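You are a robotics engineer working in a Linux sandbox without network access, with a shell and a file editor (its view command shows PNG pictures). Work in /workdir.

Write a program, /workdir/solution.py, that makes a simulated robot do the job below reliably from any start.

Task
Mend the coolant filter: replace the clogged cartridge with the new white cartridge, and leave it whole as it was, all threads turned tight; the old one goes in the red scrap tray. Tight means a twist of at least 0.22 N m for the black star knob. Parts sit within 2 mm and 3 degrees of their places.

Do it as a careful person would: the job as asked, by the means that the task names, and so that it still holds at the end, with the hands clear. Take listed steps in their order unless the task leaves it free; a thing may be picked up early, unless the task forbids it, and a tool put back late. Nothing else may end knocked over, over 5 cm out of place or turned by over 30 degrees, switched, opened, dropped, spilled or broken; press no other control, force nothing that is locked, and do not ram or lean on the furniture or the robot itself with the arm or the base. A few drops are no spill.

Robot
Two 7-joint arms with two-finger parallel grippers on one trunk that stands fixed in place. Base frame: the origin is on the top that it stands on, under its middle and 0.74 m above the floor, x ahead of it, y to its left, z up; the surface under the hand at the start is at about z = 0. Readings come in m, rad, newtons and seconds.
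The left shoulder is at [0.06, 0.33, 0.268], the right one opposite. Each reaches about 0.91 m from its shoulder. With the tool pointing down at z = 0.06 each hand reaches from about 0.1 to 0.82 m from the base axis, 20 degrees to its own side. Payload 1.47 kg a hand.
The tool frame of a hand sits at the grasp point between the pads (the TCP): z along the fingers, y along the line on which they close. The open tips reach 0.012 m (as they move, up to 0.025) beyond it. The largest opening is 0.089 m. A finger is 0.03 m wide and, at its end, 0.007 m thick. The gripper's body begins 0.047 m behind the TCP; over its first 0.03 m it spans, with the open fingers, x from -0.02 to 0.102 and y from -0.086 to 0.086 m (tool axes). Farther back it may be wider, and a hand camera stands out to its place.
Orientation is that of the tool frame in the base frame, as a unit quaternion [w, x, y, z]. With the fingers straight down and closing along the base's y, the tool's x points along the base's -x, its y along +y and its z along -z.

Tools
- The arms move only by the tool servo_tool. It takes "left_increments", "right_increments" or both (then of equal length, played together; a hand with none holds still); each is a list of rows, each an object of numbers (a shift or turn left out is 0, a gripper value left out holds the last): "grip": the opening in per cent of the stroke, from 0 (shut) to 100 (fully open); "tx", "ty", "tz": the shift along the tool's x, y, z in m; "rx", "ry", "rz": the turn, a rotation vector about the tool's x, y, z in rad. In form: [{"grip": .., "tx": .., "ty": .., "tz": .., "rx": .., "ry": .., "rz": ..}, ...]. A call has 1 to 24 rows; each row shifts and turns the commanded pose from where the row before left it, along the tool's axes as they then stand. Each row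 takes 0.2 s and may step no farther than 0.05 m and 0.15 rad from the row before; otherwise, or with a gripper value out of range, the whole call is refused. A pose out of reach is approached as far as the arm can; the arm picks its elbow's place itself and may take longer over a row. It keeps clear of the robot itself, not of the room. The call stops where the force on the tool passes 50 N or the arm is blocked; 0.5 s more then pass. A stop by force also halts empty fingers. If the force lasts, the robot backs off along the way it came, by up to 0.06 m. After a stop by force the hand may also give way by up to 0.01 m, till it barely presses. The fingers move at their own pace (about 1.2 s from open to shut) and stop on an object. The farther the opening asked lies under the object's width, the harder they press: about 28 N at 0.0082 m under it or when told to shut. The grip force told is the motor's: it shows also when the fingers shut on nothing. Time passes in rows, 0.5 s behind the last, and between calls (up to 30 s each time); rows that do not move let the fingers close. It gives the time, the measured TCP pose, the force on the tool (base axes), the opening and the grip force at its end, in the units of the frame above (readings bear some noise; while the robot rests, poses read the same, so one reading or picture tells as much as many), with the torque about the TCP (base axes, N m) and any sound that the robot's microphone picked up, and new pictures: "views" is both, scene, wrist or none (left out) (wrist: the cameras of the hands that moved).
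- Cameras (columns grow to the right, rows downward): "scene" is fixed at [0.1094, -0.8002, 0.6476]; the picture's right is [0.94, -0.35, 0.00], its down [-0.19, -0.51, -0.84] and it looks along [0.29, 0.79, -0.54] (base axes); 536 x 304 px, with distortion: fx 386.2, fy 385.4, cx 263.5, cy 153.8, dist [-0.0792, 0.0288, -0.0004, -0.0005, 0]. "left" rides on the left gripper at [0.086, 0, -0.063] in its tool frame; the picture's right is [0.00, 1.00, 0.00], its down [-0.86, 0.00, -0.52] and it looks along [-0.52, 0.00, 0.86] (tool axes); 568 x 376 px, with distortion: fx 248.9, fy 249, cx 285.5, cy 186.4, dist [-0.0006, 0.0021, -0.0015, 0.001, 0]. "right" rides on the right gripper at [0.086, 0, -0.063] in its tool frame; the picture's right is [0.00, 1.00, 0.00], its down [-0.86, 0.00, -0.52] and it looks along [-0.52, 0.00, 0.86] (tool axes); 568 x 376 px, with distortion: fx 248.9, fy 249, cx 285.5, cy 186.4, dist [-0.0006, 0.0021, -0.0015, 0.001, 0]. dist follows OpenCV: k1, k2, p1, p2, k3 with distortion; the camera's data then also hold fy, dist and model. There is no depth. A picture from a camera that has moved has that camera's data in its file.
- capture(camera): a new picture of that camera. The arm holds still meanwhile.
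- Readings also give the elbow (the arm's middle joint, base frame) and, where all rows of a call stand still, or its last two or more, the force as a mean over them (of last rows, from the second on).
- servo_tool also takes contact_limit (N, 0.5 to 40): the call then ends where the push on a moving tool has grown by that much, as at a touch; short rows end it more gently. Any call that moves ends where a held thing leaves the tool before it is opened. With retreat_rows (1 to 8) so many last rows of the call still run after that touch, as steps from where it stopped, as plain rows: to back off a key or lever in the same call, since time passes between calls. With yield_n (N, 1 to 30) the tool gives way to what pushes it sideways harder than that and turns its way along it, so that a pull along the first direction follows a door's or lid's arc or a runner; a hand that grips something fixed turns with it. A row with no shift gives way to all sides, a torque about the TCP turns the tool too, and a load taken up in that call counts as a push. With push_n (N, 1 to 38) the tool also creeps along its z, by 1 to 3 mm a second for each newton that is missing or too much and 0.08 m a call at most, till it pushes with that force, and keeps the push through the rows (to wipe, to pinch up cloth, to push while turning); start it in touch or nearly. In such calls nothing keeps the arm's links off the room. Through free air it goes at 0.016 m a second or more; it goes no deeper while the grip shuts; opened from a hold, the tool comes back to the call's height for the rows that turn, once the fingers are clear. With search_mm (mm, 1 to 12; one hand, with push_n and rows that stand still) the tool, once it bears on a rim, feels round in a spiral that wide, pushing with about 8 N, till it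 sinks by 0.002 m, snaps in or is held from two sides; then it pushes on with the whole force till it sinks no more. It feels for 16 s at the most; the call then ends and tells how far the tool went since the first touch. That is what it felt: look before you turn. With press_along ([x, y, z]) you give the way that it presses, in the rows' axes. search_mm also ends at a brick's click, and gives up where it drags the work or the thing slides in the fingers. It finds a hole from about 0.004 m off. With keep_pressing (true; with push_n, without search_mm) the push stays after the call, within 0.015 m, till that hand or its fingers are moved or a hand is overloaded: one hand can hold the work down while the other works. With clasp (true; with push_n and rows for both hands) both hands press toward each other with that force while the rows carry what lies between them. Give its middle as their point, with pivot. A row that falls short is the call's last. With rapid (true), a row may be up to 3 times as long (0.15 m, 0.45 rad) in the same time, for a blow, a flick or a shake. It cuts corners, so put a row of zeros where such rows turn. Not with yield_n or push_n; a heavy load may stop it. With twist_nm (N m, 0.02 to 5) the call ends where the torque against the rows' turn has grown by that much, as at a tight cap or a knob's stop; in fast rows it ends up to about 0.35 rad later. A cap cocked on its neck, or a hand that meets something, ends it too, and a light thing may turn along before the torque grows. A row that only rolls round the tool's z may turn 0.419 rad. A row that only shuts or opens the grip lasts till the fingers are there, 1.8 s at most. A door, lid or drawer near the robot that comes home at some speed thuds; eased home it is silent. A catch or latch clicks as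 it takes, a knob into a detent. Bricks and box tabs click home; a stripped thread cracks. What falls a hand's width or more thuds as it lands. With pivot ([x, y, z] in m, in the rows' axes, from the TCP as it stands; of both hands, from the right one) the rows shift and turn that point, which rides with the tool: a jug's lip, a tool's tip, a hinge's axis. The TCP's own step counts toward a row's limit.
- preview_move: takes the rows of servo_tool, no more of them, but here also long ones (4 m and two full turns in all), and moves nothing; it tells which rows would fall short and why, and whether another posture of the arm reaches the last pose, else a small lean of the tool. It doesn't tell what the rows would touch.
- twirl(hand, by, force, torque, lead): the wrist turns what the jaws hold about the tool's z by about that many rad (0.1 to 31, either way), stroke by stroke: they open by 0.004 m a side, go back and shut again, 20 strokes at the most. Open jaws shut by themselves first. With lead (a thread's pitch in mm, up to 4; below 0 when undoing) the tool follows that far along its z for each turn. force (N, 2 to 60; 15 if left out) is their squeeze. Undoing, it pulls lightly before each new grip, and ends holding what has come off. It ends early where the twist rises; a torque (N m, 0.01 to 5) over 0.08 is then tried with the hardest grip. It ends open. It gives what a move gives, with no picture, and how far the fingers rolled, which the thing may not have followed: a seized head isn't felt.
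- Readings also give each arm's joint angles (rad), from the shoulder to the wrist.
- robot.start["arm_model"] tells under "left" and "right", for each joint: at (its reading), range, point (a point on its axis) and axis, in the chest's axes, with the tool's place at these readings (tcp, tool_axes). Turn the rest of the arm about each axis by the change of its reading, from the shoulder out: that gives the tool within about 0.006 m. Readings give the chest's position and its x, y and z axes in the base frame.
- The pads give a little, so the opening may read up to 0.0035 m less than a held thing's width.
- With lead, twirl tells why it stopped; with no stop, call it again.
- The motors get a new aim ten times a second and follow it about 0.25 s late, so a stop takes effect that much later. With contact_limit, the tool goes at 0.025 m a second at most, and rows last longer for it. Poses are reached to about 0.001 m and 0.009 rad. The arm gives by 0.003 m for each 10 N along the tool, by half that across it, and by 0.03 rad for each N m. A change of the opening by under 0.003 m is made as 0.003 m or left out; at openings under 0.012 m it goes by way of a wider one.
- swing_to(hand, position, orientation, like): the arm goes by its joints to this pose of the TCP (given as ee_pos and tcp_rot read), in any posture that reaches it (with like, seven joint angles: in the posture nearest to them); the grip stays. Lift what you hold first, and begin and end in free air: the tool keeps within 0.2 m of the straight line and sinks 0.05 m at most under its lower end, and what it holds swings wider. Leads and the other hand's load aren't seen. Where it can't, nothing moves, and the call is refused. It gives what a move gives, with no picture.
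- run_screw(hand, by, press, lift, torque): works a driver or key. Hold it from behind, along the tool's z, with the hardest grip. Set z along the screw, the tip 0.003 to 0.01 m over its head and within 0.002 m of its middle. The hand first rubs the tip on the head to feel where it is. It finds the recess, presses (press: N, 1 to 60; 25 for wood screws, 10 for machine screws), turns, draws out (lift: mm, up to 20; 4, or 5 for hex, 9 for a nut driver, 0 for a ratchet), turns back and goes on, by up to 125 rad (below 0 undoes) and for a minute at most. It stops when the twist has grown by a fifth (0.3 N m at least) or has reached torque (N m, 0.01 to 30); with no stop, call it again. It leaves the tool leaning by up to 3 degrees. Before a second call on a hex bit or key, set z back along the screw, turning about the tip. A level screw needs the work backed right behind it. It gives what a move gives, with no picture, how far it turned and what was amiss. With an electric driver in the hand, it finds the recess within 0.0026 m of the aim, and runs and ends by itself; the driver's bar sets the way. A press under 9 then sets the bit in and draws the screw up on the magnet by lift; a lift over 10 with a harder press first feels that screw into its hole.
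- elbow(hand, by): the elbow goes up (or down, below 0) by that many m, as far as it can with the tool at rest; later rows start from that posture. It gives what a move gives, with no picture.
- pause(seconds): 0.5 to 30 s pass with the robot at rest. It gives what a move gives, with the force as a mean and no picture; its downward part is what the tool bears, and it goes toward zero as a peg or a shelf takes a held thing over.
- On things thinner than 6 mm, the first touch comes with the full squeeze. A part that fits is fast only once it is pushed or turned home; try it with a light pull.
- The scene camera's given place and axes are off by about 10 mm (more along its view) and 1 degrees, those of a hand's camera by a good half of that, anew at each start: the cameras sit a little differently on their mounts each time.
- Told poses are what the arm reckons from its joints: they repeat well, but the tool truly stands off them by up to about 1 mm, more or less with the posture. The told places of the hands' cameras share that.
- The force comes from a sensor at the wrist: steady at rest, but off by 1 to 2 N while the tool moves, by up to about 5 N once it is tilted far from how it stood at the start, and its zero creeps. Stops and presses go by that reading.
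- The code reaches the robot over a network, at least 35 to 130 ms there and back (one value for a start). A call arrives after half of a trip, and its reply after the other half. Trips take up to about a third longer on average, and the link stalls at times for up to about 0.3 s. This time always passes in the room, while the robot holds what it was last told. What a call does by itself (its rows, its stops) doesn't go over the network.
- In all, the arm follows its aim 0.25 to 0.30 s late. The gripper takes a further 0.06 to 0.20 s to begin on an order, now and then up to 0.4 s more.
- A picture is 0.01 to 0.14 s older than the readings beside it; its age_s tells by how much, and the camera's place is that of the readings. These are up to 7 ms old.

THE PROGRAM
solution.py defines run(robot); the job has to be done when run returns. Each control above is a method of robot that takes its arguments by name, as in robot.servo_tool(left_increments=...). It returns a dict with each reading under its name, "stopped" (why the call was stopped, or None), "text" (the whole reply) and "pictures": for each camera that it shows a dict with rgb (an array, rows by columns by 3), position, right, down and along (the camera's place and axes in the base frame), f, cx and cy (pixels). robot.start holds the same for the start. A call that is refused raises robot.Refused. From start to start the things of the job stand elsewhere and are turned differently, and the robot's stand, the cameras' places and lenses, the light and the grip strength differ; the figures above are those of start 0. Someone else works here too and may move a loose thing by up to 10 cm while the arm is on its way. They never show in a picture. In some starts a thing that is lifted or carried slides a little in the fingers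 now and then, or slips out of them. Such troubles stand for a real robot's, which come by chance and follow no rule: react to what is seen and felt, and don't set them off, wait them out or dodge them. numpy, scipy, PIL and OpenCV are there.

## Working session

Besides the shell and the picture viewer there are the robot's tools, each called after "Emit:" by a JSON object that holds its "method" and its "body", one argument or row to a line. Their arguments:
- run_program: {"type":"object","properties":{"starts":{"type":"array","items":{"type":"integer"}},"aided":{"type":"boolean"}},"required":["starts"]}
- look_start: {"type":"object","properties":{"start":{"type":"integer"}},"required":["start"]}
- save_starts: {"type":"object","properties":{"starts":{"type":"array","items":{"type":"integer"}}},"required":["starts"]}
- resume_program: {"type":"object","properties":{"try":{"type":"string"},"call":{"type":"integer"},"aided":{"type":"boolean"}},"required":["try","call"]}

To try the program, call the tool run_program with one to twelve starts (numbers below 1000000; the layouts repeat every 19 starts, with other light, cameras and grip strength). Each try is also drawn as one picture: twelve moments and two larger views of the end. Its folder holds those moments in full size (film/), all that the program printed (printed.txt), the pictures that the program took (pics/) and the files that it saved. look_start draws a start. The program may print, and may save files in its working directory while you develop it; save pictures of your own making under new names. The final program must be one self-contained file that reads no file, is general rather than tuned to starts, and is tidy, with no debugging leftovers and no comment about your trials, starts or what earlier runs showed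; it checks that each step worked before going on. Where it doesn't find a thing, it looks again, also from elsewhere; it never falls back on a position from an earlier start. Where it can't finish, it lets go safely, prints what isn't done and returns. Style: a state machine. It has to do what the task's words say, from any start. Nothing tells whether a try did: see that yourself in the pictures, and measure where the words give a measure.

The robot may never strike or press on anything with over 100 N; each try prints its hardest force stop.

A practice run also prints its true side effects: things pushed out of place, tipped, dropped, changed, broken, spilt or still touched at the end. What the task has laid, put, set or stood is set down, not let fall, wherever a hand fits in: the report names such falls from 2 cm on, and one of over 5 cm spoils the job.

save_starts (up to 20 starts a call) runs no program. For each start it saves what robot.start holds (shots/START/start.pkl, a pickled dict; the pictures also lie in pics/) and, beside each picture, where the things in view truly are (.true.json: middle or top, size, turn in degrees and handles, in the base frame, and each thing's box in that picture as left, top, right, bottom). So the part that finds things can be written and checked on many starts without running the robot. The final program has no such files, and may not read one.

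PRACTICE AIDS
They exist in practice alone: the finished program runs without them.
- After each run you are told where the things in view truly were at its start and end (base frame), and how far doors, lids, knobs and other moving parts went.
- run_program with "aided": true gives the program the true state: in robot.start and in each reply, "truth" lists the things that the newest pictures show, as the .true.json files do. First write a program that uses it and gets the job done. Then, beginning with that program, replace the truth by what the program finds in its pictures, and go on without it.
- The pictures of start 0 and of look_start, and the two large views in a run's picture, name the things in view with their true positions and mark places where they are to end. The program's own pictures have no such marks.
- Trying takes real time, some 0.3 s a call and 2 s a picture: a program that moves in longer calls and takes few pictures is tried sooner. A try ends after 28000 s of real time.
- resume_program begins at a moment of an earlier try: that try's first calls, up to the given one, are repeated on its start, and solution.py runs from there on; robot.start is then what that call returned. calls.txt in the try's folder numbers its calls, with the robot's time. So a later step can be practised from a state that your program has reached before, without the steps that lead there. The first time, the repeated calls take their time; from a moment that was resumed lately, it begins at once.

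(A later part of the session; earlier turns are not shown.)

```bash
cd /workdir; ls; ls src dev; wc -l src/*.py; cat src/build.sh; cat src/dbg.py; cat /tmp/sub.py
```

```text
dev
pics
runs
shots
solution.py
src
start0
dev:
armlib.py
c1.py
c2.py
c3.py
c4.py
c5.py
c6.py
c7.py
c8.py
c9.py
cal.pkl
data.py
dv.py
e1.py
e2.py
e3.py
e4.py
e5.py
e6.py
e7.py
e8.py
e9.py
lib0.py
main.py
mont.py
ov.py
t1.py
vis.py

src:
build.sh
dbg.py
p1_vision.py
p2_motion.py
p3_job.py
   82 src/dbg.py
  530 src/p1_vision.py
  277 src/p2_motion.py
  579 src/p3_job.py
 1468 total
#!/bin/sh
cd /workdir/src
cat p1_vision.py p2_motion.py p3_job.py > ../dev/main.py
cat ../dev/main.py "$@" > ../solution.py
cd ..; python -c "import ast;ast.parse(open('solution.py').read())"; wc -l solution.py


# ---- dev only
import pickle, builtins, traceback, time
LOG = open('full.txt', 'w')
def print(*a):
    builtins.print(*a, file=LOG, flush=True)
    if not str(a[0]).startswith(' '): builtins.print(*a)
NAMES = {'star knob': 'black star knob', 'housing': 'blue filter housing', 'retainer': 'yellow retainer', 'clogged cartridge': 'clogged cartridge', 'new cartridge': 'white cartridge'}
SHOTS = []
np.set_printoptions(precision=4, suppress=True, linewidth=200)
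def mm(x): return (np.asarray(x) * 1e3).round(1).tolist()
class Dev(Job):
    def __init__(s, robot):
        super().__init__(robot); s.state = ''; s.T = {}
        for n in 'prepare survey calibrate take_stock locate search grasp unscrew lift set_down discard insert check_seat tighten check_knob finish recover reset_posture give_up'.split():
            setattr(s, n, s.traced(n, getattr(s, n)))
    def traced(s, n, f):
        def g():
            s.state = n; t0 = time.process_time()
            try: return f()
            finally: print(' %-11s %-17s t %5.0f cpu %4.1f' % (n, s.part.name if s.steps else '', s.arm.reply['t'], time.process_time() - t0), s.arm.stance.round(3), 'w', s.arm.width, 'j', np.round(s.arm.joints, 1).tolist())
        return g
    def look(s):
        v = super().look(); truth = s.arm.reply.get('truth', [])
        s.T.update({t['name']: t for t in truth}); s.seen = [t['name'] for t in truth]
        pic = dict(v.picture); pic['rgb'] = cv2.imencode('.png', pic['rgb'])[1]
        SHOTS.append(dict(state=s.state, part=s.part.name, pic=pic, tool=(v.tool.p, v.tool.R), opening=v.opening, truth=truth, t=s.arm.reply['t'],
                          pose=None if s.part.pose is None else (s.part.pose.p, s.part.pose.R), grip=None if s.grip is None else (s.grip.p, s.grip.R)))
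        return v
    def err(s, part, pose):
        t = s.T.get(NAMES[part.name])
        if pose is None: return 'NONE' + ('' if t is None else ' true %s tilt %s' % (t['centre'], t['tilt']))
        out = '%s tilt %.1f' % (part.shape.middle(pose).round(3), math.degrees(pose.tilt))
        return out if t is None else out + ' err %s true tilt %s%s' % (mm(part.shape.middle(pose) - t['centre']), t['tilt'], '' if t['name'] in s.seen else ' UNSEEN')
    def spot(s, part, view):
        p = super().spot(part, view)
        if part.place != 'rod': print('    spot #%d' % (len(SHOTS) - 1), s.err(part, p), '' if p is None else 'share %.2f' % fit(part.shape, p, [view], sliding(part.shape, p), (2, 2))[0])
        return p
    def on_rod(s, part, view):
        p = super().on_rod(part, view); print('    on_rod #%d' % (len(SHOTS) - 1), s.err(part, p), '' if p is None else 'over seat %.1f' % ((p.p[2] - part.seat) * 1e3)); return p
    def regauge(s):
        g = s.grip; ok = super().regauge()
        print('    regauge #%d' % (len(SHOTS) - 1), ok, 'slide', mm(s.grip.p - g.p), s.err(s.part, s.arm.tool @ s.grip), 'over seat %.1f' % (s.height_over_seat() * 1e3)); return ok
    def height_over_seat(s):
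        h = super().height_over_seat(); print('      gap %.1f' % (h * 1e3), 'foot off', mm(((s.arm.tool @ s.grip).p - s.bench.rod)[:2])); return h
    def look_for_tray(s):
        p = super().look_for_tray(); t = s.T.get('red scrap tray'); print('    tray #%d' % (len(SHOTS) - 1), p.p, t and t['centre']); return p
    def take_stock(s):
        r = super().take_stock(); k = s.T.get('black star knob'); t = s.T.get('red scrap tray'); s.seen = list(s.T)
        print('    rod', s.bench.rod, k and mm(s.bench.rod[:2] - k['centre'][:2]), 'mount', s.camera.told.twist_to(s.camera.mount), 'tray', s.bench.tray.p, t and t['centre'], 'new', s.new.place, s.err(s.new, s.new.pose))
        return r
    def standing_out(s, part, finds, views):
        r = Job.standing_out(part, finds, views); print('    ranked', [('%.2f' % q, part.shape.middle(p).round(3).tolist(), round(math.degrees(p.tilt))) for q, p in r[:1] + [e for e in r if apart(e[1].p, r[0][1].p) > .03][:2]]); return r
    def hover(s, options, opening, height):
        st = super().hover(options, opening, height)
        print('      hover', st.round(3), 'room %.0f' % (1e3 * s.bench.clearance(line(raised(st, 0.14), st, 0.02), s.body(opening), s.bench.columns(s.part)))); return st
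_reaches = Arm.reaches
def reaches(s, stances):
    picks = np.unique(np.linspace(0, len(stances) - 1, 24).round().astype(int))
    text = s.robot.preview_move(**{f'{s.side}_increments': s.rows(stances[picks])})['text']
    ok = 'every row is in reach' in text
    if not ok: print('      no reach', stances[-1].round(2), text[-200:].replace('\n', ' '))
    return ok
Arm.reaches = reaches
_twirl = Arm.twirl
def twirl(s, **k):
    r = _twirl(s, **k); print('      twirl', s.tool.p, s.reply['fingers rolled'], r); return r
Arm.twirl = twirl
_rest = Arm.rest
def rest(s, **k):
    r = _rest(s, **k)
    if not k: print('      torque', r['right_wrist_torque'])
    return r
Arm.rest = rest
def run(robot):
    job = (Trial if 'Trial' in globals() else Dev)(robot)
    try: job.run()
    except Exception: print('CRASH', traceback.format_exc())
    finally:
        c = job.camera
        pickle.dump(dict(shots=SHOTS, told=(c.told.p, c.told.R), mount=(c.mount.p, c.mount.R), grey=c.grey, rod=job.bench.rod), open('log.pkl', 'wb'))
def sub(f,a,b,n=1):
    f='/workdir/src/'+f
    s=open(f).read(); assert s.count(a)>=1,(f,a); open(f,'w').write(s.replace(a,b) if n==0 else s.replace(a,b,n))
V,M,J='p1_vision.py','p2_motion.py','p3_job.py'
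```

```bash
cd /workdir; cat src/p1_vision.py
```

```text
"""Replaces the cartridge of the coolant filter, using the right arm and its hand camera.

The filter is a stack on a threaded rod: cartridge, retainer, housing and star knob. The state
machine in Job takes it apart, puts the clogged cartridge in the tray and builds it up again.
"""
import math
from dataclasses import dataclass, field, replace
from functools import cached_property

import cv2
import numpy as np
from scipy.optimize import least_squares
from scipy.spatial.transform import Rotation

UP = np.array([0.0, 0.0, 1.0])


class Setback(Exception):
    """A step did not work out."""


class OutOfReach(Setback):
    """The arm can't get there from its present posture."""


# ---------------------------------------------------------------------------- geometry

def turn(rotvec):
    return Rotation.from_rotvec(rotvec).as_matrix()


def wrap(angle):
    return (angle + math.pi) % (2 * math.pi) - math.pi


def toward(angle):
    return np.array([math.cos(angle), math.sin(angle), 0.0])


def apart(a, b):
    """The distance between two places, seen from above."""
    return math.hypot(a[0] - b[0], a[1] - b[1])


def level_grid(low, high, cell, z=0.0):
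    x, y = np.meshgrid(np.arange(low[0], high[0], cell), np.arange(low[1], high[1], cell), indexing='ij')
    return np.dstack([x, y, np.full_like(x, z)])


class Pose:
    """A frame: its origin p and its axes, the columns of R."""

    def __init__(self, p, R=None):
        self.p = np.array(p, float)
        self.R = np.eye(3) if R is None else R

    def __matmul__(self, other):
        return Pose(self.outer(other.p), self.R @ other.R)

    @property
    def axis(self):
        return self.R[:, 2]

    @property
    def tilt(self):
        return math.acos(np.clip(self.R[2, 2], -1, 1))

    def inverse(self):
        return Pose(-self.R.T @ self.p, self.R.T)

    def outer(self, points):
        return points @ self.R.T + self.p

    def inner(self, points):
        return (points - self.p) @ self.R

    def nudged(self, twist):
        return Pose(self.p + twist[:3], turn(twist[3:]) @ self.R)

    def twist_to(self, other):
        return np.r_[other.p - self.p, Rotation.from_matrix(other.R @ self.R.T).as_rotvec()]


# ---------------------------------------------------------------------------- the parts

ANGLES = np.linspace(0, 2 * math.pi, 60, endpoint=False)
CIRCLE = np.stack([np.cos(ANGLES), np.sin(ANGLES), 0 * ANGLES], 1)
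LOBE = 2 * math.pi / 5


def rims(*circles, notch=0.0):
    """Points on circles (radius, height in mm) round the z axis, notched five times for a star."""
    dip = notch * (1 - np.cos(5 * ANGLES))[:, None] / 2
    return np.concatenate([CIRCLE * (r - dip) + UP * z for r, z in circles]) / 1000


@dataclass
class Hold:
    """A way to pinch a part: how far up its axis, how wide it is there, and what ledge the fingers stay above."""
    height: float
    width: float
    ledge: float = 0.0


@dataclass
class Shape:
    """A part's looks: convex pieces (tone, points) and round marks (tone, radius, height, side) on its ends."""
    tone: str
    pieces: list
    marks: list
    rests: tuple
    standing: Hold
    lying: Hold
    inverted: Hold
    star: bool = False

    @cached_property
    def points(self):
        return np.concatenate([points for _, points in self.pieces])

    @property
    def height(self):
        return self.points[:, 2].max()

    @property
    def radius(self):
        return self.points[:, 0].max()

    def middle(self, pose):
        return pose.outer(UP * self.height / 2)

    def hold(self, pose):
        return self.standing if pose.tilt < 0.2 else self.inverted if pose.tilt > 2.9 else self.lying

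    def resting(self, xy, floor, tilt=0.0, heading=0.0, spin=0.0):
        """The pose with the part's middle over xy and its top tilted toward the heading."""
        R = turn(UP * heading) @ turn([0, tilt, 0]) @ turn(UP * spin)
        return Pose([*(xy[:2] - R[:2, 2] * self.height / 2), floor - (self.points @ R[2]).min()], R)


KNOB = Shape(
    'dark',
    [('dark', rims((9.1, 0), (9.1, 12))), ('dark', rims((16.5, 11.2), (18.3, 13), (18.3, 21.1), (16.5, 22.9), notch=4))],
    [('yellow', 5.8, 23, 1)],
    (0, 63, 90, 180), Hold(0.0166, 0.034), Hold(0.017, 0.034), Hold(0.003, 0.018, 0.011), star=True)
HOUSING = Shape(
    'blue',
    [('blue', rims((27.8, 0), (27.8, 84.4), (24.1, 88.4)))],
    [('dark', 4.4, 88.5, 1), ('dark', 25, 0, -1)],
    (0, 90, 180), Hold(0.0664, 0.056), Hold(0.05, 0.056), Hold(0.022, 0.056))
RETAINER = Shape(
    'yellow',
    [('yellow', rims((8, 0), (8, 5.4))), ('yellow', rims((17.8, 5.4), (17.8, 9.3))),
     ('yellow', rims((10.6, 9.3), (10.6, 20.4), (9.6, 21.4)))],
    [('dark', 4.3, 21.2, 1), ('dark', 4.3, 0, -1)],
    (0, 121, 180), Hold(0.0215, 0.022, 0.009), Hold(0.0075, 0.036), Hold(0.0075, 0.036))
CARTRIDGE = Shape(
    'dark',
    [('dark', rims((20.9, 0), (20.9, 4.6))), (None, rims((20, 4.6), (20, 59.4))), ('dark', rims((20.9, 59.4), (20.9, 64)))],
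    [('dark', 8.8, 64, 1), ('dark', 8.8, 0, -1)],
    (0, 90), Hold(0.052, 0.041), Hold(0.034, 0.041), Hold(0.012, 0.041))

BASE_TOP = 0.042
ROD_TIP = 0.143
KNOB_TOP = 0.154
PITCH_MM = 1.25
TIGHT = 0.3
TRAY_SIZE = np.array([0.17, 0.13])
TRAY_RIM = 0.035
TRAY_FLOOR = 0.004


@dataclass(eq=False)
class Part:
    """A loose part. Its place is 'rod', 'bench', 'tray', 'hand' or 'lost'; seat is its height on the rod."""
    name: str
    shape: Shape
    seat: float
    place: str = 'rod'
    pose: Pose = None
    yaw: float = None
    seat_yaw: float = None
    missed_at: list = field(default_factory=list)


# ---------------------------------------------------------------------------- the hand's camera

TONES = {'dark': (-0.33, -0.33, -0.33), 'blue': (-1.0, 0.0, 1.0), 'yellow': (0.5, 0.5, -1.0)}
SHARP = 0.04


def fingertip(opening):
    """How far the tips reach past the TCP: they swing back as the fingers open."""
    return np.interp(opening, [0.0, 0.02, 0.042, 0.056, 0.072, 0.089], [0.025, 0.025, 0.024, 0.0216, 0.018, 0.012])


def finger_boxes(opening):
    tip, inside = fingertip(opening), opening / 2
    boxes = []
    for half, near, far, back, front in ((0.016, -0.0005, 0.008, -0.06, 0.001), (0.016, 0.0, 0.014, -0.06, -0.018),
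                                         (0.019, 0.004, 0.028, -0.09, -0.04), (0.019, 0.0, 0.055, -0.12, -0.06)):
        low, high = np.array([-half, inside + near, tip + back]), np.array([half, inside + far, tip + front])
        boxes += [(low, high), (low * [1, -1, 1], high * [1, -1, 1])]
    return boxes


def picture_pose(picture):
    axes = np.column_stack([picture['right'], picture['down'], picture['along']])
    return Pose(picture['position'], Rotation.from_matrix(axes).as_matrix())


def sample(image, uv):
    flat = uv.reshape(-1, uv.shape[-2], 2).astype(np.float32)
    return cv2.remap(image, flat, None, cv2.INTER_LINEAR).reshape(uv.shape[:-1] + image.shape[2:])


class Camera:
    """Where the camera sits on the tool, as told and as measured, and how the bare bench looks to it."""

    def __init__(self, told):
        self.told = self.mount = told
        self.grey = None

    def balance(self, views):
        self.grey = np.median(np.concatenate([view.picture['rgb'][40:230, 150:420].reshape(-1, 3) for view in views]), 0)

    def calibrate(self, sightings, point):
        """Fits the mount and the place of one point to its pixels in several views. Gives the point and the usual miss."""
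        def misses(x):
            self.mount = self.told.nudged(x[:6])
            return np.array([view.project(point + [*x[6:], 0]) - uv for view, uv in sightings])

        best = least_squares(lambda x: np.r_[misses(x).ravel() / 0.3, x[:6] / 0.01], np.zeros(8), x_scale=0.001, loss='soft_l1').x
        return point + [*best[6:], 0], np.median(np.linalg.norm(misses(best), axis=1))


class View:
    """A picture, with the tool's pose and opening when it was taken."""

    def __init__(self, camera, picture, tool, opening):
        self.camera, self.picture, self.tool, self.opening = camera, picture, tool, opening
        self.slopes = {}

    @property
    def eye(self):
        return self.tool @ self.camera.mount

    @cached_property
    def rgb(self):
        return (self.picture['rgb'] / self.camera.grey).astype(np.float32)

    @cached_property
    def light(self):
        return cv2.GaussianBlur(self.rgb.max(2), (0, 0), 3) + 0.15

    @cached_property
    def bare(self):
        """1 where the picture shows the bare bench: wide, smooth and grey."""
        rgb = cv2.GaussianBlur(self.rgb, (0, 0), 1.2)
        level = rgb.mean(2)
        grey = (np.ptp(rgb, axis=2) < 0.1 * level + 0.02) & (level > 0.5) & (level < 1.45)
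        smooth = np.hypot(*np.gradient(level)) < 0.035 * level
        mask = cv2.morphologyEx((grey & smooth).astype(np.uint8), cv2.MORPH_OPEN, np.ones((5, 5)))
        count, labels, stats, _ = cv2.connectedComponentsWithStats(mask, connectivity=4)
        return ((stats[:, cv2.CC_STAT_AREA] > 2500) & (np.arange(count) > 0))[labels].astype(np.float32)

    def project(self, points):
        local = self.eye.inner(points)
        x, y = np.moveaxis(local[..., :2] / np.maximum(local[..., 2:], 0.01), -1, 0)
        lens = self.picture
        k1, k2, p1, p2, _ = lens['dist']
        rr = np.minimum(x * x + y * y, 3.0)
        radial = 1 + k1 * rr + k2 * rr * rr
        u = x * radial + 2 * p1 * x * y + p2 * (rr + 2 * x * x)
        v = y * radial + 2 * p2 * x * y + p1 * (rr + 2 * y * y)
        return np.stack([u * lens['f'] + lens['cx'], v * lens['fy'] + lens['cy']], -1)

    def shows(self, points):
        """Tells for each point whether it lies in the picture and clear of the fingers."""
        uv = self.project(points)
        shown = np.all((uv > 3) & (uv < np.array(self.picture['rgb'].shape[1::-1]) - 4), -1)
        eye = self.camera.mount.p
        rays = self.tool.inner(points) - eye
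        rays[np.abs(rays) < 1e-9] = 1e-9
        for low, high in finger_boxes(self.opening):
            a, b = (low - eye) / rays, (high - eye) / rays
            enter, leave = np.minimum(a, b).max(-1), np.maximum(a, b).min(-1)
            shown &= ~((enter < leave) & (enter < 1) & (leave > 0))
        return shown

    def shows_bare(self, points):
        return self.shows(points) & (sample(self.bare, self.project(points)) > 0.5)

    def tone(self, name):
        return self.rgb @ np.float32(TONES[name])

    def contrast(self, name, uv, normals, blur=0.7):
        """How steeply a tone falls off along the normals."""
        if (name, blur) not in self.slopes:
            image = cv2.GaussianBlur(self.tone(name), (0, 0), blur)
            self.slopes[name, blur] = np.dstack(np.gradient(image)[::-1]) * max(1.0, blur)
        return -(sample(self.slopes[name, blur], uv) * normals).sum(-1)

    def brightness(self, uv):
        return np.maximum(sample(self.light, uv), 0.15)


# ---------------------------------------------------------------------------- finding things in pictures

def outline(shape, pose, view, spacing=3.0):
    """The edges that a part should show: a list of (tone, points, outward normals in the picture)."""
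    eye = view.eye.p
    bodies = [(tone, pose.outer(points)) for tone, points in shape.pieces]
    for tone, radius, height, side in shape.marks:
        points = pose.outer(rims((radius, height)))
        sight = eye - points[0]
        if side * (sight @ pose.axis) > 0.25 * np.linalg.norm(sight):
            bodies.append((tone, points))
    hulls = []
    for tone, points in bodies:
        uv = view.project(points)
        order = cv2.convexHull(uv.astype(np.float32), returnPoints=False)[:, 0]
        sides = np.roll(uv[order], -1, 0) - uv[order]
        lengths = np.linalg.norm(sides, axis=1) + 1e-9
        hulls.append((tone, points[order], uv[order], lengths, sides[:, ::-1] * [1, -1] / lengths[:, None]))
    edges = []
    for i, (tone, corners, _, lengths, normals) in enumerate(hulls):
        if tone is None:
            continue
        ends = np.cumsum(lengths)
        along = np.linspace(0, ends[-1], int(np.clip(ends[-1] / spacing, 12, 400)), endpoint=False)
        k = np.searchsorted(ends, along)
        rest = ((ends[k] - along) / lengths[k])[:, None]
        points = corners[k] * rest + np.roll(corners, -1, 0)[k] * (1 - rest)
        keep = np.ones(len(points), bool)
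        for j in (i - 1, i + 1):
            if 0 <= j and max(i, j) < len(shape.pieces):
                other, _, other_uv, _, other_normals = hulls[j]
                free = ((view.project(points)[:, None] - other_uv) * other_normals).sum(2).max(1) > 0.3
                if other != tone:
                    free |= (pose.inner(points)[:, :2] * ((eye - points) @ pose.R)[:, :2]).sum(1) > 0
                keep &= free
        if keep.any():
            edges.append((tone, points[keep], normals[k][keep]))
    return edges


def edge_offsets(view, tone, uv, normals, reach):
    """For each point the offset (px) and the contrast of the best edge along its normal."""
    steps = np.arange(-reach - 0.5, reach + 0.6, 0.5)
    contrast = view.contrast(tone, uv[:, None] + steps[:, None] * normals[:, None], normals[:, None])
    contrast /= view.brightness(uv)[:, None]
    middle = contrast[:, 1:-1]
    peaks = np.where((middle >= contrast[:, :-2]) & (middle > contrast[:, 2:]), middle, 0)
    k = (peaks * np.exp(-0.5 * (steps[1:-1] / reach) ** 2)).argmax(1)
    row = np.arange(len(uv))
    before, at, after = contrast[row, k], contrast[row, k + 1], contrast[row, k + 2]
    shift = np.clip(0.5 * (after - before) / np.maximum(2 * at - before - after, 1e-6), -1, 1)
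    return steps[k + 1] + 0.5 * shift, peaks[row, k]


def fit(shape, guess, views, freedom, reaches=(5, 4, 3, 2, 2), shown=0.6):
    """Moves a part's pose till its outline lies on the pictures' edges.

    The rows of freedom are the twists that the pose may take, each as long as is to be expected.
    Gives the share of the outline that was found, of which at least `shown` counts, and the pose.
    """
    amounts, pose, share = np.zeros(len(freedom)), guess, 0.0
    for reach in reaches:
        slopes, offsets, contrasts, total = [], [], [], 0
        for view in views:
            for tone, points, normals in outline(shape, pose, view):
                total += len(points)
                keep = view.shows(points)
                if keep.any():
                    points, normals = points[keep], normals[keep]
                    uv = view.project(points)
                    moves = freedom[:, None, :3] + np.cross(freedom[:, None, 3:], points - pose.p)
                    slopes.append(((view.project(points + 0.01 * moves) - uv) * normals).sum(2).T / 0.01)
                    offset, contrast = edge_offsets(view, tone, uv, normals, reach)
                    offsets.append(offset)
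                    contrasts.append(contrast)
        if not slopes:
            return 0.0, pose
        slopes, offsets = np.concatenate(slopes), np.concatenate(offsets)
        trust = np.clip(np.concatenate(contrasts) / SHARP, 0, 1)
        step = np.zeros(len(freedom))
        for _ in range(4):
            weighted = slopes.T * trust ** 2 / (1 + ((offsets - slopes @ step) / (0.35 * reach)) ** 2) ** 2
            step = np.linalg.solve(weighted @ slopes + np.eye(len(step)), weighted @ offsets - amounts)
        amounts += step
        pose = guess.nudged(amounts @ freedom)
        share = float(np.sum(trust * np.exp(-0.5 * (offsets - slopes @ step) ** 2)) / max(len(trust), shown * total))
    return share, pose


def about(point, pose, shifts, turns):
    """Twists for a pose: plain shifts, and turns round a point."""
    return np.array([np.r_[shift, 0, 0, 0] for shift in shifts] + [np.r_[np.cross(w, pose.p - point), w] for w in turns])


def sliding(shape, pose):
    """The freedom of a part that rests on a level surface."""
    shifts, turns = [[0.006, 0, 0], [0, 0.006, 0]], [0.3 * UP]
    if shape.hold(pose) is shape.lying:
        shifts.append(0.001 * UP)
        turns += [0.05 * np.cross(UP, pose.axis), 0.3 * pose.axis]
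    return about(shape.middle(pose), pose, shifts, turns)


def blobs(view, shape, around, span, z):
    """The places on a level where the picture shows patches of a part's tone and size, the plainest first."""
    cell = 0.004
    grid = level_grid(around[:2] - span, around[:2] + span, cell, z)
    seen = view.shows(grid).astype(np.float32)
    image = -np.log(view.rgb.max(2) + 0.1) if shape.tone == 'dark' else view.tone(shape.tone) / view.light
    value = sample(image, view.project(grid))

    def mean(width):
        return cv2.GaussianBlur(value * seen, (0, 0), width / cell) / (cv2.GaussianBlur(seen, (0, 0), width / cell) + 1e-3)

    response = (mean(0.4 * shape.radius) - mean(1.5 * shape.radius)) * seen
    peaks = (response == cv2.dilate(response, np.ones((9, 9)))) & (response > 0.05)
    return grid[peaks][np.argsort(-response[peaks])]


def match(shape, view, place, floor, rests):
    """Tries the ways that a part can rest near a place, and gives the likeliest poses."""
    span = min(0.036, 0.6 * shape.height)
    shifts = level_grid([-span, -span], [span + 1e-6, span + 1e-6], 0.003).reshape(-1, 1, 3)
    scale = view.picture['f'] / np.linalg.norm(place - view.eye.p)
    found = []
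    for tilt in rests:
        headings = range(0, 360, 15) if tilt % 180 else range(0, 72, 18) if shape.star else [0]
        scored = []
        for heading in headings:
            pose = shape.resting(place, floor, math.radians(tilt), math.radians(heading), LOBE / 2)
            hits = []
            for tone, points, normals in outline(shape, pose, view, 0.004 * scale):
                uv = view.project(points + shifts)
                contrast = view.contrast(tone, uv, normals, max(1, round(0.0015 * scale))) / view.brightness(uv)
                hits.append(np.clip(contrast / (1.5 * SHARP), -0.5, 1))
            score = np.concatenate(hits, 1).mean(1)
            scored.append((score.max(), Pose(pose.p + shifts[score.argmax(), 0], pose.R)))
        found += best_first(scored)[:4 if tilt % 180 else 1]
    poses = [pose for score, pose in found if score > 0.3]
    if shape.star:
        poses += [pose @ Pose([0, 0, 0], turn(UP * LOBE / 2)) for pose in poses if shape.hold(pose) is shape.lying]
    return poses


def best_first(scored):
    return sorted(scored, key=lambda entry: -entry[0])


def find(shape, view, around, span, floor_at, rests, count):
    """The likely poses of a part, as (share of its outline found, pose). floor_at gives None where it can't be."""
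    places = blobs(view, shape, around, span, (floor_at(around) or 0.0) + 0.7 * shape.height)
    places = [place for place in places if floor_at(place) is not None][:count]
    guesses = [guess for place in places for guess in match(shape, view, place, floor_at(place), rests)]
    found = [fit(shape, guess, [view], sliding(shape, guess)) for guess in guesses]
    return best_first((share, pose) for share, pose in found if floor_at(shape.middle(pose)) is not None)


def agreed(shape, finds, tolerance):
    """Ranks the finds of several views by the shares of the two views that show them best."""
    def alike(a, b):
        return apart(shape.middle(a), shape.middle(b)) < tolerance and abs(a.tilt - b.tilt) < 0.3

    ranked = []
    for found in finds:
        for share, pose in found:
            others = [s for other in finds if other is not found for s, p in other if alike(pose, p)]
            ranked.append((share + min(share, max(others, default=0.0)), pose))
    return best_first(ranked)


def brass_ring(view, near, span):
    """The pixel at the middle of the brass insert in the knob's top, or None."""
    spokes = CIRCLE[::2]
    places = level_grid(near[:2] - span, near[:2] + span, 0.0005, KNOB_TOP).reshape(-1, 1, 3)
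    yellow = view.tone('yellow')
    inner, outer = (sample(yellow, view.project(places + radius * spokes)) for radius in (0.0048, 0.009))
    score = np.minimum(inner, 0.5).mean(1) - np.abs(outer).mean(1)
    middle, radius = places[score.argmax(), 0].copy(), 0.0056
    steps = np.linspace(-0.002, 0.002, 41)
    for _ in range(4):
        uv = view.project(middle + spokes[:, None] * (radius + steps)[:, None])
        normals = uv[:, -1] - uv[:, 0]
        normals /= np.linalg.norm(normals, axis=1)[:, None]
        edges = steps[view.contrast('yellow', uv, normals[:, None]).argmax(1)]
        change = np.linalg.lstsq(np.c_[spokes[:, :2], np.ones(len(spokes))], edges, rcond=None)[0]
        middle[:2] += change[:2]
        radius += change[2]
    sound = score.max() > 0.05 and 0.0045 < radius < 0.0072 and view.shows(middle + 0.006 * spokes).all()
    return view.project(middle) if sound else None


def is_clogged(view, pose):
    """Tells whether a cartridge's pleats are brown; None if too little of them shows."""
    points = pose.outer(rims((20, 15), (20, 25), (20, 35), (20, 45)))
    sight = view.eye.p - points
    facing = (sight * ((pose.inner(points) * [1, 1, 0]) @ pose.R.T)).sum(1) > 0.003 * np.linalg.norm(sight, axis=1)
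    points = points[facing & view.shows(points)]
    if len(points) < 10:
        return None
    red, _, blue = np.median(sample(view.rgb, view.project(points)), 0)
    return bool(red - blue > 0.28 * (red + blue))


def find_tray(views, around, span):
    """The pose of the red tray, or None."""
    cell = 0.005
    grid = level_grid(around[:2] - span, around[:2] + span, cell, TRAY_RIM - 0.005)
    evidence = np.zeros(grid.shape[:2], np.float32)
    for view in views:
        red, green, blue = np.moveaxis(sample(view.rgb, view.project(grid)), -1, 0)
        evidence += view.shows(grid) & (red > 2 * np.maximum(green, blue)) & (red > 0.2)
        evidence -= 2 * view.shows_bare(grid)
    evidence = np.clip(evidence, -1, 1)
    offsets = level_grid([-0.11, -0.11], [0.111, 0.111], cell)
    pull = 0.02 * np.linalg.norm(grid[..., :2] - around[:2], axis=2) / span
    found = []
    for angle in np.radians(range(0, 180, 6)):
        R = turn(UP * angle)
        inside = np.all(np.abs(offsets @ R)[..., :2] < TRAY_SIZE / 2, -1).astype(np.float32)
        score = cv2.filter2D(evidence, -1, inside / inside.sum(), borderType=cv2.BORDER_CONSTANT) - pull
        found.append((score.max(), Pose(grid.reshape(-1, 3)[score.argmax()] * [1, 1, 0], R)))
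    score, pose = best_first(found)[0]
    return pose if score > 0.25 else None
```

```bash
cd /workdir; cat src/p2_motion.py
```

```text
# ---------------------------------------------------------------------------- stances and the arm
#
# A stance is an array (x, y, z, yaw, pitch) for the TCP. The fingers close along a level line; with
# pitch 0 they point down, and a pitch over 0 leans the wrist toward the yaw, with the camera on top.

SHOULDER = np.array([0.06, -0.33])
STROKE = 0.089
PITCH_RANGE = (-0.5, 1.13)
YAW, PITCH = 3, 4


def attitudes(stances):
    return Rotation.from_euler('ZY', stances[..., YAW:] + [0, math.pi]).as_matrix()


def pose_of(stance):
    return Pose(stance[:3], attitudes(stance))


def free_yaw(place):
    """The yaw at which the last joint stands in the middle of its range."""
    return math.atan2(place[1] - SHOULDER[1], place[0] - SHOULDER[0]) - math.pi


def stance_at(point, yaw, pitch=0.0):
    return np.array([*point, free_yaw(point) + wrap(yaw - free_yaw(point)), pitch])


def stance_with(point, local, yaw, pitch):
    """The stance that brings a point of the tool frame to a point of the base frame."""
    return stance_at(point - attitudes(np.array([0, 0, 0, yaw, pitch])) @ local, yaw, pitch)


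def raised(stance, by):
    return stance + [0, 0, by, 0, 0]


def at_height(stance, z):
    return raised(stance, z - stance[2])


def line(start, goal, step=0.03):
    change = goal - start
    count = math.ceil(max(np.linalg.norm(change[:3]) / step, np.linalg.norm(change[YAW:]) / 0.12, 1))
    return np.linspace(start, goal, count + 1)[1:]


def arc(start, goal, bow):
    """A path round the shoulder, bowed outward by that much half way."""
    ends = [np.array([apart(s, SHOULDER), free_yaw(s), *s[2:]]) for s in (start, goal)]
    change = ends[1] - ends[0]
    length = math.hypot(change[0], change[1] * max(ends[0][0], ends[1][0])) + math.pi * abs(bow)
    count = math.ceil(max(length / 0.035, np.linalg.norm(change[YAW:]) / 0.12, 1))
    path = np.linspace(*ends, count + 1)[1:]
    reach = path[:, 0] + bow * np.sin(np.linspace(0, math.pi, count + 1)[1:])
    path[:, :2] = SHOULDER - reach[:, None] * np.c_[np.cos(path[:, 1]), np.sin(path[:, 1])]
    return path


def strain(stance):
    """A cost that grows as the wrist nears the ends of its reach or of its last joint."""
    reach = apart(pose_of(stance).outer(-0.27 * UP), SHOULDER)
    roll = free_yaw(stance) - stance[YAW]
    return 15 * max(0.18 - reach, reach - 0.6, 0) + 3 * max(abs(roll) - 2.5, 0) + 0.03 * abs(roll + 2.0)


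def hand_spheres(opening):
    """The hand and the wrist as spheres (x, y, z, radius) in the tool frame."""
    tip, side = fingertip(opening), opening / 2
    finger = np.array([[-0.009, side + 0.003, tip - 0.006, 0.006], [0.009, side + 0.003, tip - 0.006, 0.006],
                       [-0.007, side + 0.005, tip - 0.022, 0.009], [0.007, side + 0.005, tip - 0.022, 0.009],
                       [0, side + 0.01, tip - 0.045, 0.017], [0, side + 0.019, tip - 0.075, 0.024]])
    body = [[0, 0, -0.092, 0.045], [0, 0, -0.14, 0.047], [0, 0, -0.19, 0.05], [0, 0, -0.24, 0.055], [0, 0, -0.3, 0.09],
            [0.05, 0, -0.095, 0.03], [0.08, 0, -0.07, 0.028]]
    return np.vstack([finger, finger * [1, -1, 1, 1], body])


class Arm:
    """One arm. It reckons the commanded pose from its own rows and keeps it near the measured one."""

    def __init__(self, robot, side):
        self.robot, self.side = robot, side
        self.load = None
        self.aim = Pose([0, 0, 0])
        self.note(robot.start, 1.0)

    def note(self, reply, trust):
        self.reply = reply
        w, x, y, z = reply[f'{self.side}_tcp_rot']
        self.tool = Pose(reply[f'{self.side}_ee_pos'], Rotation.from_quat([x, y, z, w]).as_matrix())
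        self.width = reply[f'{self.side}_width']
        self.joints = reply[f'{self.side}_joint angles']
        self.aim = self.aim.nudged(trust * self.aim.twist_to(self.tool))
        if self.load and (self.width < 0.5 * self.load or 'left the tool' in str(reply.get('stopped'))):
            self.load, self.aim = None, self.tool
            raise Setback('it slipped out of the fingers')
        return reply

    @property
    def stance(self):
        across = self.aim.R[:, 1]
        near = free_yaw(self.aim.p) - self.joints[6]
        yaw = near + wrap(math.atan2(-across[0], across[1]) - near)
        return np.array([*self.aim.p, yaw, math.atan2(-self.aim.axis @ toward(yaw), -self.aim.axis[2])])

    def rows(self, stances):
        poses = [self.aim] + [pose_of(stance) for stance in stances]
        steps = [Pose([0, 0, 0]).twist_to(a.inverse() @ b) for a, b in zip(poses, poses[1:])]
        return [dict(zip(('tx', 'ty', 'tz', 'rx', 'ry', 'rz'), map(float, step))) for step in steps]

    def servo(self, rows, **options):
        return self.robot.servo_tool(**{f'{self.side}_increments': rows}, **options)

    def reaches(self, stances):
        picks = np.unique(np.linspace(0, len(stances) - 1, 24).round().astype(int))
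        reply = self.robot.preview_move(**{f'{self.side}_increments': self.rows(stances[picks])})
        return 'every row is in reach' in reply['text']

    def follow(self, stances, **options):
        """Moves through the stances. Tells whether a touch ended the move."""
        for first in range(0, len(stances), 24):
            chunk = stances[first:first + 24]
            reply = self.servo(self.rows(chunk), **options)
            self.aim = pose_of(chunk[-1])
            short = np.linalg.norm(reply[f'{self.side}_ee_pos'] - self.aim.p) > 0.005
            self.note(reply, 1.0 if reply['stopped'] or short else 0.25)
            if reply['stopped'] and 'contact_limit' in options:
                return True
            if reply['stopped']:
                raise Setback(reply['stopped'])
            if short:
                raise OutOfReach('the arm fell short')
        return False

    def go(self, goal, step=0.03):
        self.follow(line(self.stance, goal, step))

    def feel(self, goal, limit, step=0.004):
        return self.follow(line(self.stance, goal, step), contact_limit=limit)

    def rest(self, **options):
        return self.note(self.servo([{}], **options), 0.0)

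    def open(self, opening=STROKE):
        self.load = None
        self.note(self.servo([{'grip': min(100.0, 100 * opening / STROKE)}]), 0.1)

    def shut(self):
        self.note(self.servo([{'grip': 0}]), 0.1)

    def twirl(self, **options):
        return self.note(self.robot.twirl(hand=self.side, **options), 1.0)['stopped']

    def feel_for_hole(self):
        self.note(self.servo([{}] * 3, push_n=6, search_mm=4), 1.0)

    def swing(self, stance, like):
        x, y, z, w = map(float, Rotation.from_matrix(attitudes(stance)).as_quat())
        self.note(self.robot.swing_to(hand=self.side, position=stance[:3].tolist(), orientation=[w, x, y, z], like=like), 1.0)

    def raise_elbow(self):
        if abs(self.joints[2]) > 0.45:
            self.note(self.robot.elbow(hand=self.side, by=0.3), 0.5)


# ---------------------------------------------------------------------------- the bench

CELL = 0.005
GRID = level_grid([-0.14, -0.8], [0.8, 0.5], CELL)
TALL, LOW = 0.28, 0.06

# The robot's own stand, as upright columns (x, y, radius, bottom, top): arm bases, camera post, its bracket and pole.
STAND = np.array(
    [[0.06, y, 0.07, 0.0, 0.32] for y in (-0.33, 0.33)] + [[0, 0, 0.05, 0.0, 0.045], [0, 0, 0.03, 0.0, 0.11]]
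    + [[x, 0, 0.03, 0.075, 0.11] for x in (-0.08, -0.04, 0.02, 0.04)] + [[0.055, y, 0.015, 0.075, 0.11] for y in (-0.015, 0.015)]
    + [[-0.25 * (z - 0.08), 0, 0.03, z, z + 0.04] for z in np.arange(0.1, 0.7, 0.04)])


def disc(diameter):
    size = round(diameter / CELL) | 1
    return cv2.getStructuringElement(cv2.MORPH_ELLIPSE, (size, size))


def distance_to(mask):
    return cv2.distanceTransform((~mask).astype(np.uint8), cv2.DIST_L2, cv2.DIST_MASK_PRECISE) * CELL


def lookup(chart, points):
    index = np.clip(np.round((points[..., :2] - GRID[0, 0, :2]) / CELL).astype(int), 0, np.array(chart.shape) - 1)
    return chart[index[..., 0], index[..., 1]]


def gap(sideways, upward):
    """The signed distance to an upright body, from the distances to its side and to its top or bottom."""
    return np.hypot(np.maximum(sideways, 0), np.maximum(upward, 0)) + np.minimum(np.maximum(sideways, upward), 0)


class Bench:
    """What stands where: a chart of the bench from the survey, and the filter, the tray and the parts on it."""

    def __init__(self, parts):
        self.parts = parts
        self.rod = self.tray = None
        self.blocked = []

    def chart(self, views):
        """Whatever no view shows as bare bench is in the way: wide things count as tall, others as low."""
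        bare = np.any([view.shows_bare(GRID) for view in views], 0)
        _, labels, stats, _ = cv2.connectedComponentsWithStats(bare.astype(np.uint8), connectivity=4)
        covered = labels != 1 + stats[1:, cv2.CC_STAT_AREA].argmax()
        self.to_covered = distance_to(covered)
        covered &= (GRID[..., 0] > 0.12) & (self.to_known(GRID) > 0.025)
        wide = cv2.morphologyEx(covered.astype(np.uint8), cv2.MORPH_OPEN, disc(0.17))
        tall = covered & (cv2.dilate(wide, disc(0.09)) > 0)
        self.to_tall = distance_to(tall) - distance_to(~tall)
        self.to_low = distance_to(cv2.morphologyEx(covered.astype(np.uint8), cv2.MORPH_OPEN, disc(0.025)) > 0)

    def in_tray(self, points, margin=0.0):
        return np.all(np.abs(self.tray.inner(points)[..., :2]) < TRAY_SIZE / 2 - margin, -1)

    def columns(self, skip=None):
        """All known things as columns, but for one part; to skip a part on the rod leaves out the whole stack."""
        columns = list(STAND) + [[*place[:2], 0.03, 0.0, LOW] for place in self.blocked]
        if self.rod is not None:
            columns += [[*self.rod[:2], 0.07, 0.0, 0.012], [*self.rod[:2], 0.055, 0.0, BASE_TOP + 0.003]]
            if skip is None or skip.place != 'rod':
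                columns.append([*self.rod[:2], 0.03, 0.0, KNOB_TOP])
        if self.tray is not None:
            rim = CIRCLE[:, :2] / np.abs(CIRCLE[:, :2]).max(1, keepdims=True) * TRAY_SIZE / 2
            columns += [[x, y, 0.006, 0.0, TRAY_RIM] for x, y, _ in self.tray.outer(np.c_[rim, np.zeros(len(rim))])]
        for part in self.parts:
            if part is not skip and part.place in ('bench', 'tray'):
                points, middle = part.pose.outer(part.shape.points), part.shape.middle(part.pose)
                columns.append([*middle[:2], np.linalg.norm((points - middle)[:, :2], axis=1).max(), 0.0, points[:, 2].max()])
        return np.array(columns)

    def to_known(self, points):
        """The distance, seen from above, to the nearest known thing."""
        nearest = np.min([np.hypot(points[..., 0] - x, points[..., 1] - y) - r for x, y, r, _, _ in self.columns()], 0)
        return nearest if self.tray is None else np.where(self.in_tray(points), 0.0, nearest)

    def clearance(self, stances, spheres, columns, floor=-1.0):
        """How near spheres that ride on the tool come to anything, over all the stances."""
        middles = stances[:, None, :3] + np.einsum('nij,kj->nki', attitudes(stances), spheres[:, :3])
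        x, y, z = np.moveaxis(middles[..., None], -2, 0)
        across = np.hypot(x - columns[:, 0], y - columns[:, 1]) - columns[:, 2]
        gaps = [gap(across, np.maximum(columns[:, 3] - z, z - columns[:, 4])).min(-1), middles[..., 2] - floor,
                gap(lookup(self.to_tall, middles), middles[..., 2] - TALL), gap(lookup(self.to_low, middles), middles[..., 2] - LOW)]
        return (np.min(gaps, 0) - spheres[:, 3]).min()

    def floor_for(self, part):
        """A function that gives the height on which the part would rest at a place, or None if it can't be there."""
        taken = [(column[:2], column[2]) for column in STAND if column[3] == 0] + [(self.rod, 0.04)]
        taken += [(other.shape.middle(other.pose), other.shape.radius + 0.005) for other in self.parts
                  if other is not part and other.place in ('bench', 'tray')]
        taken += [(place, 0.015) for place in part.missed_at if sum(apart(place, other) < 0.015 for other in part.missed_at) > 1]

        def floor_at(place):
            if lookup(self.to_tall, place) < -0.02 or any(apart(place, middle) < radius for middle, radius in taken):
                return None
            return TRAY_FLOOR if self.tray is not None and self.in_tray(place) else 0.0
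        return floor_at

    def free_spots(self, count):
        """Places to set a part down, as (cost, place): bare all round, in easy reach and near the filter."""
        places = GRID[::4, ::4].reshape(-1, 3)
        room = np.minimum(lookup(self.to_covered, places), self.to_known(places))
        reach = np.linalg.norm(places[:, :2] - SHOULDER, axis=1)
        cost = 12 * np.maximum(0.11 - room, 0) + 8 * np.maximum(np.abs(reach - 0.41) - 0.14, 0)
        cost += 0.5 * np.linalg.norm((places - self.rod)[:, :2], axis=1) + 100 * ((room < 0.05) | (places[:, 0] < 0.18))
        spots = []
        for _ in range(count):
            spots.append((cost.min(), places[cost.argmin()]))
            cost[np.linalg.norm(places - spots[-1][1], axis=1) < 0.07] = np.inf
        return spots
```

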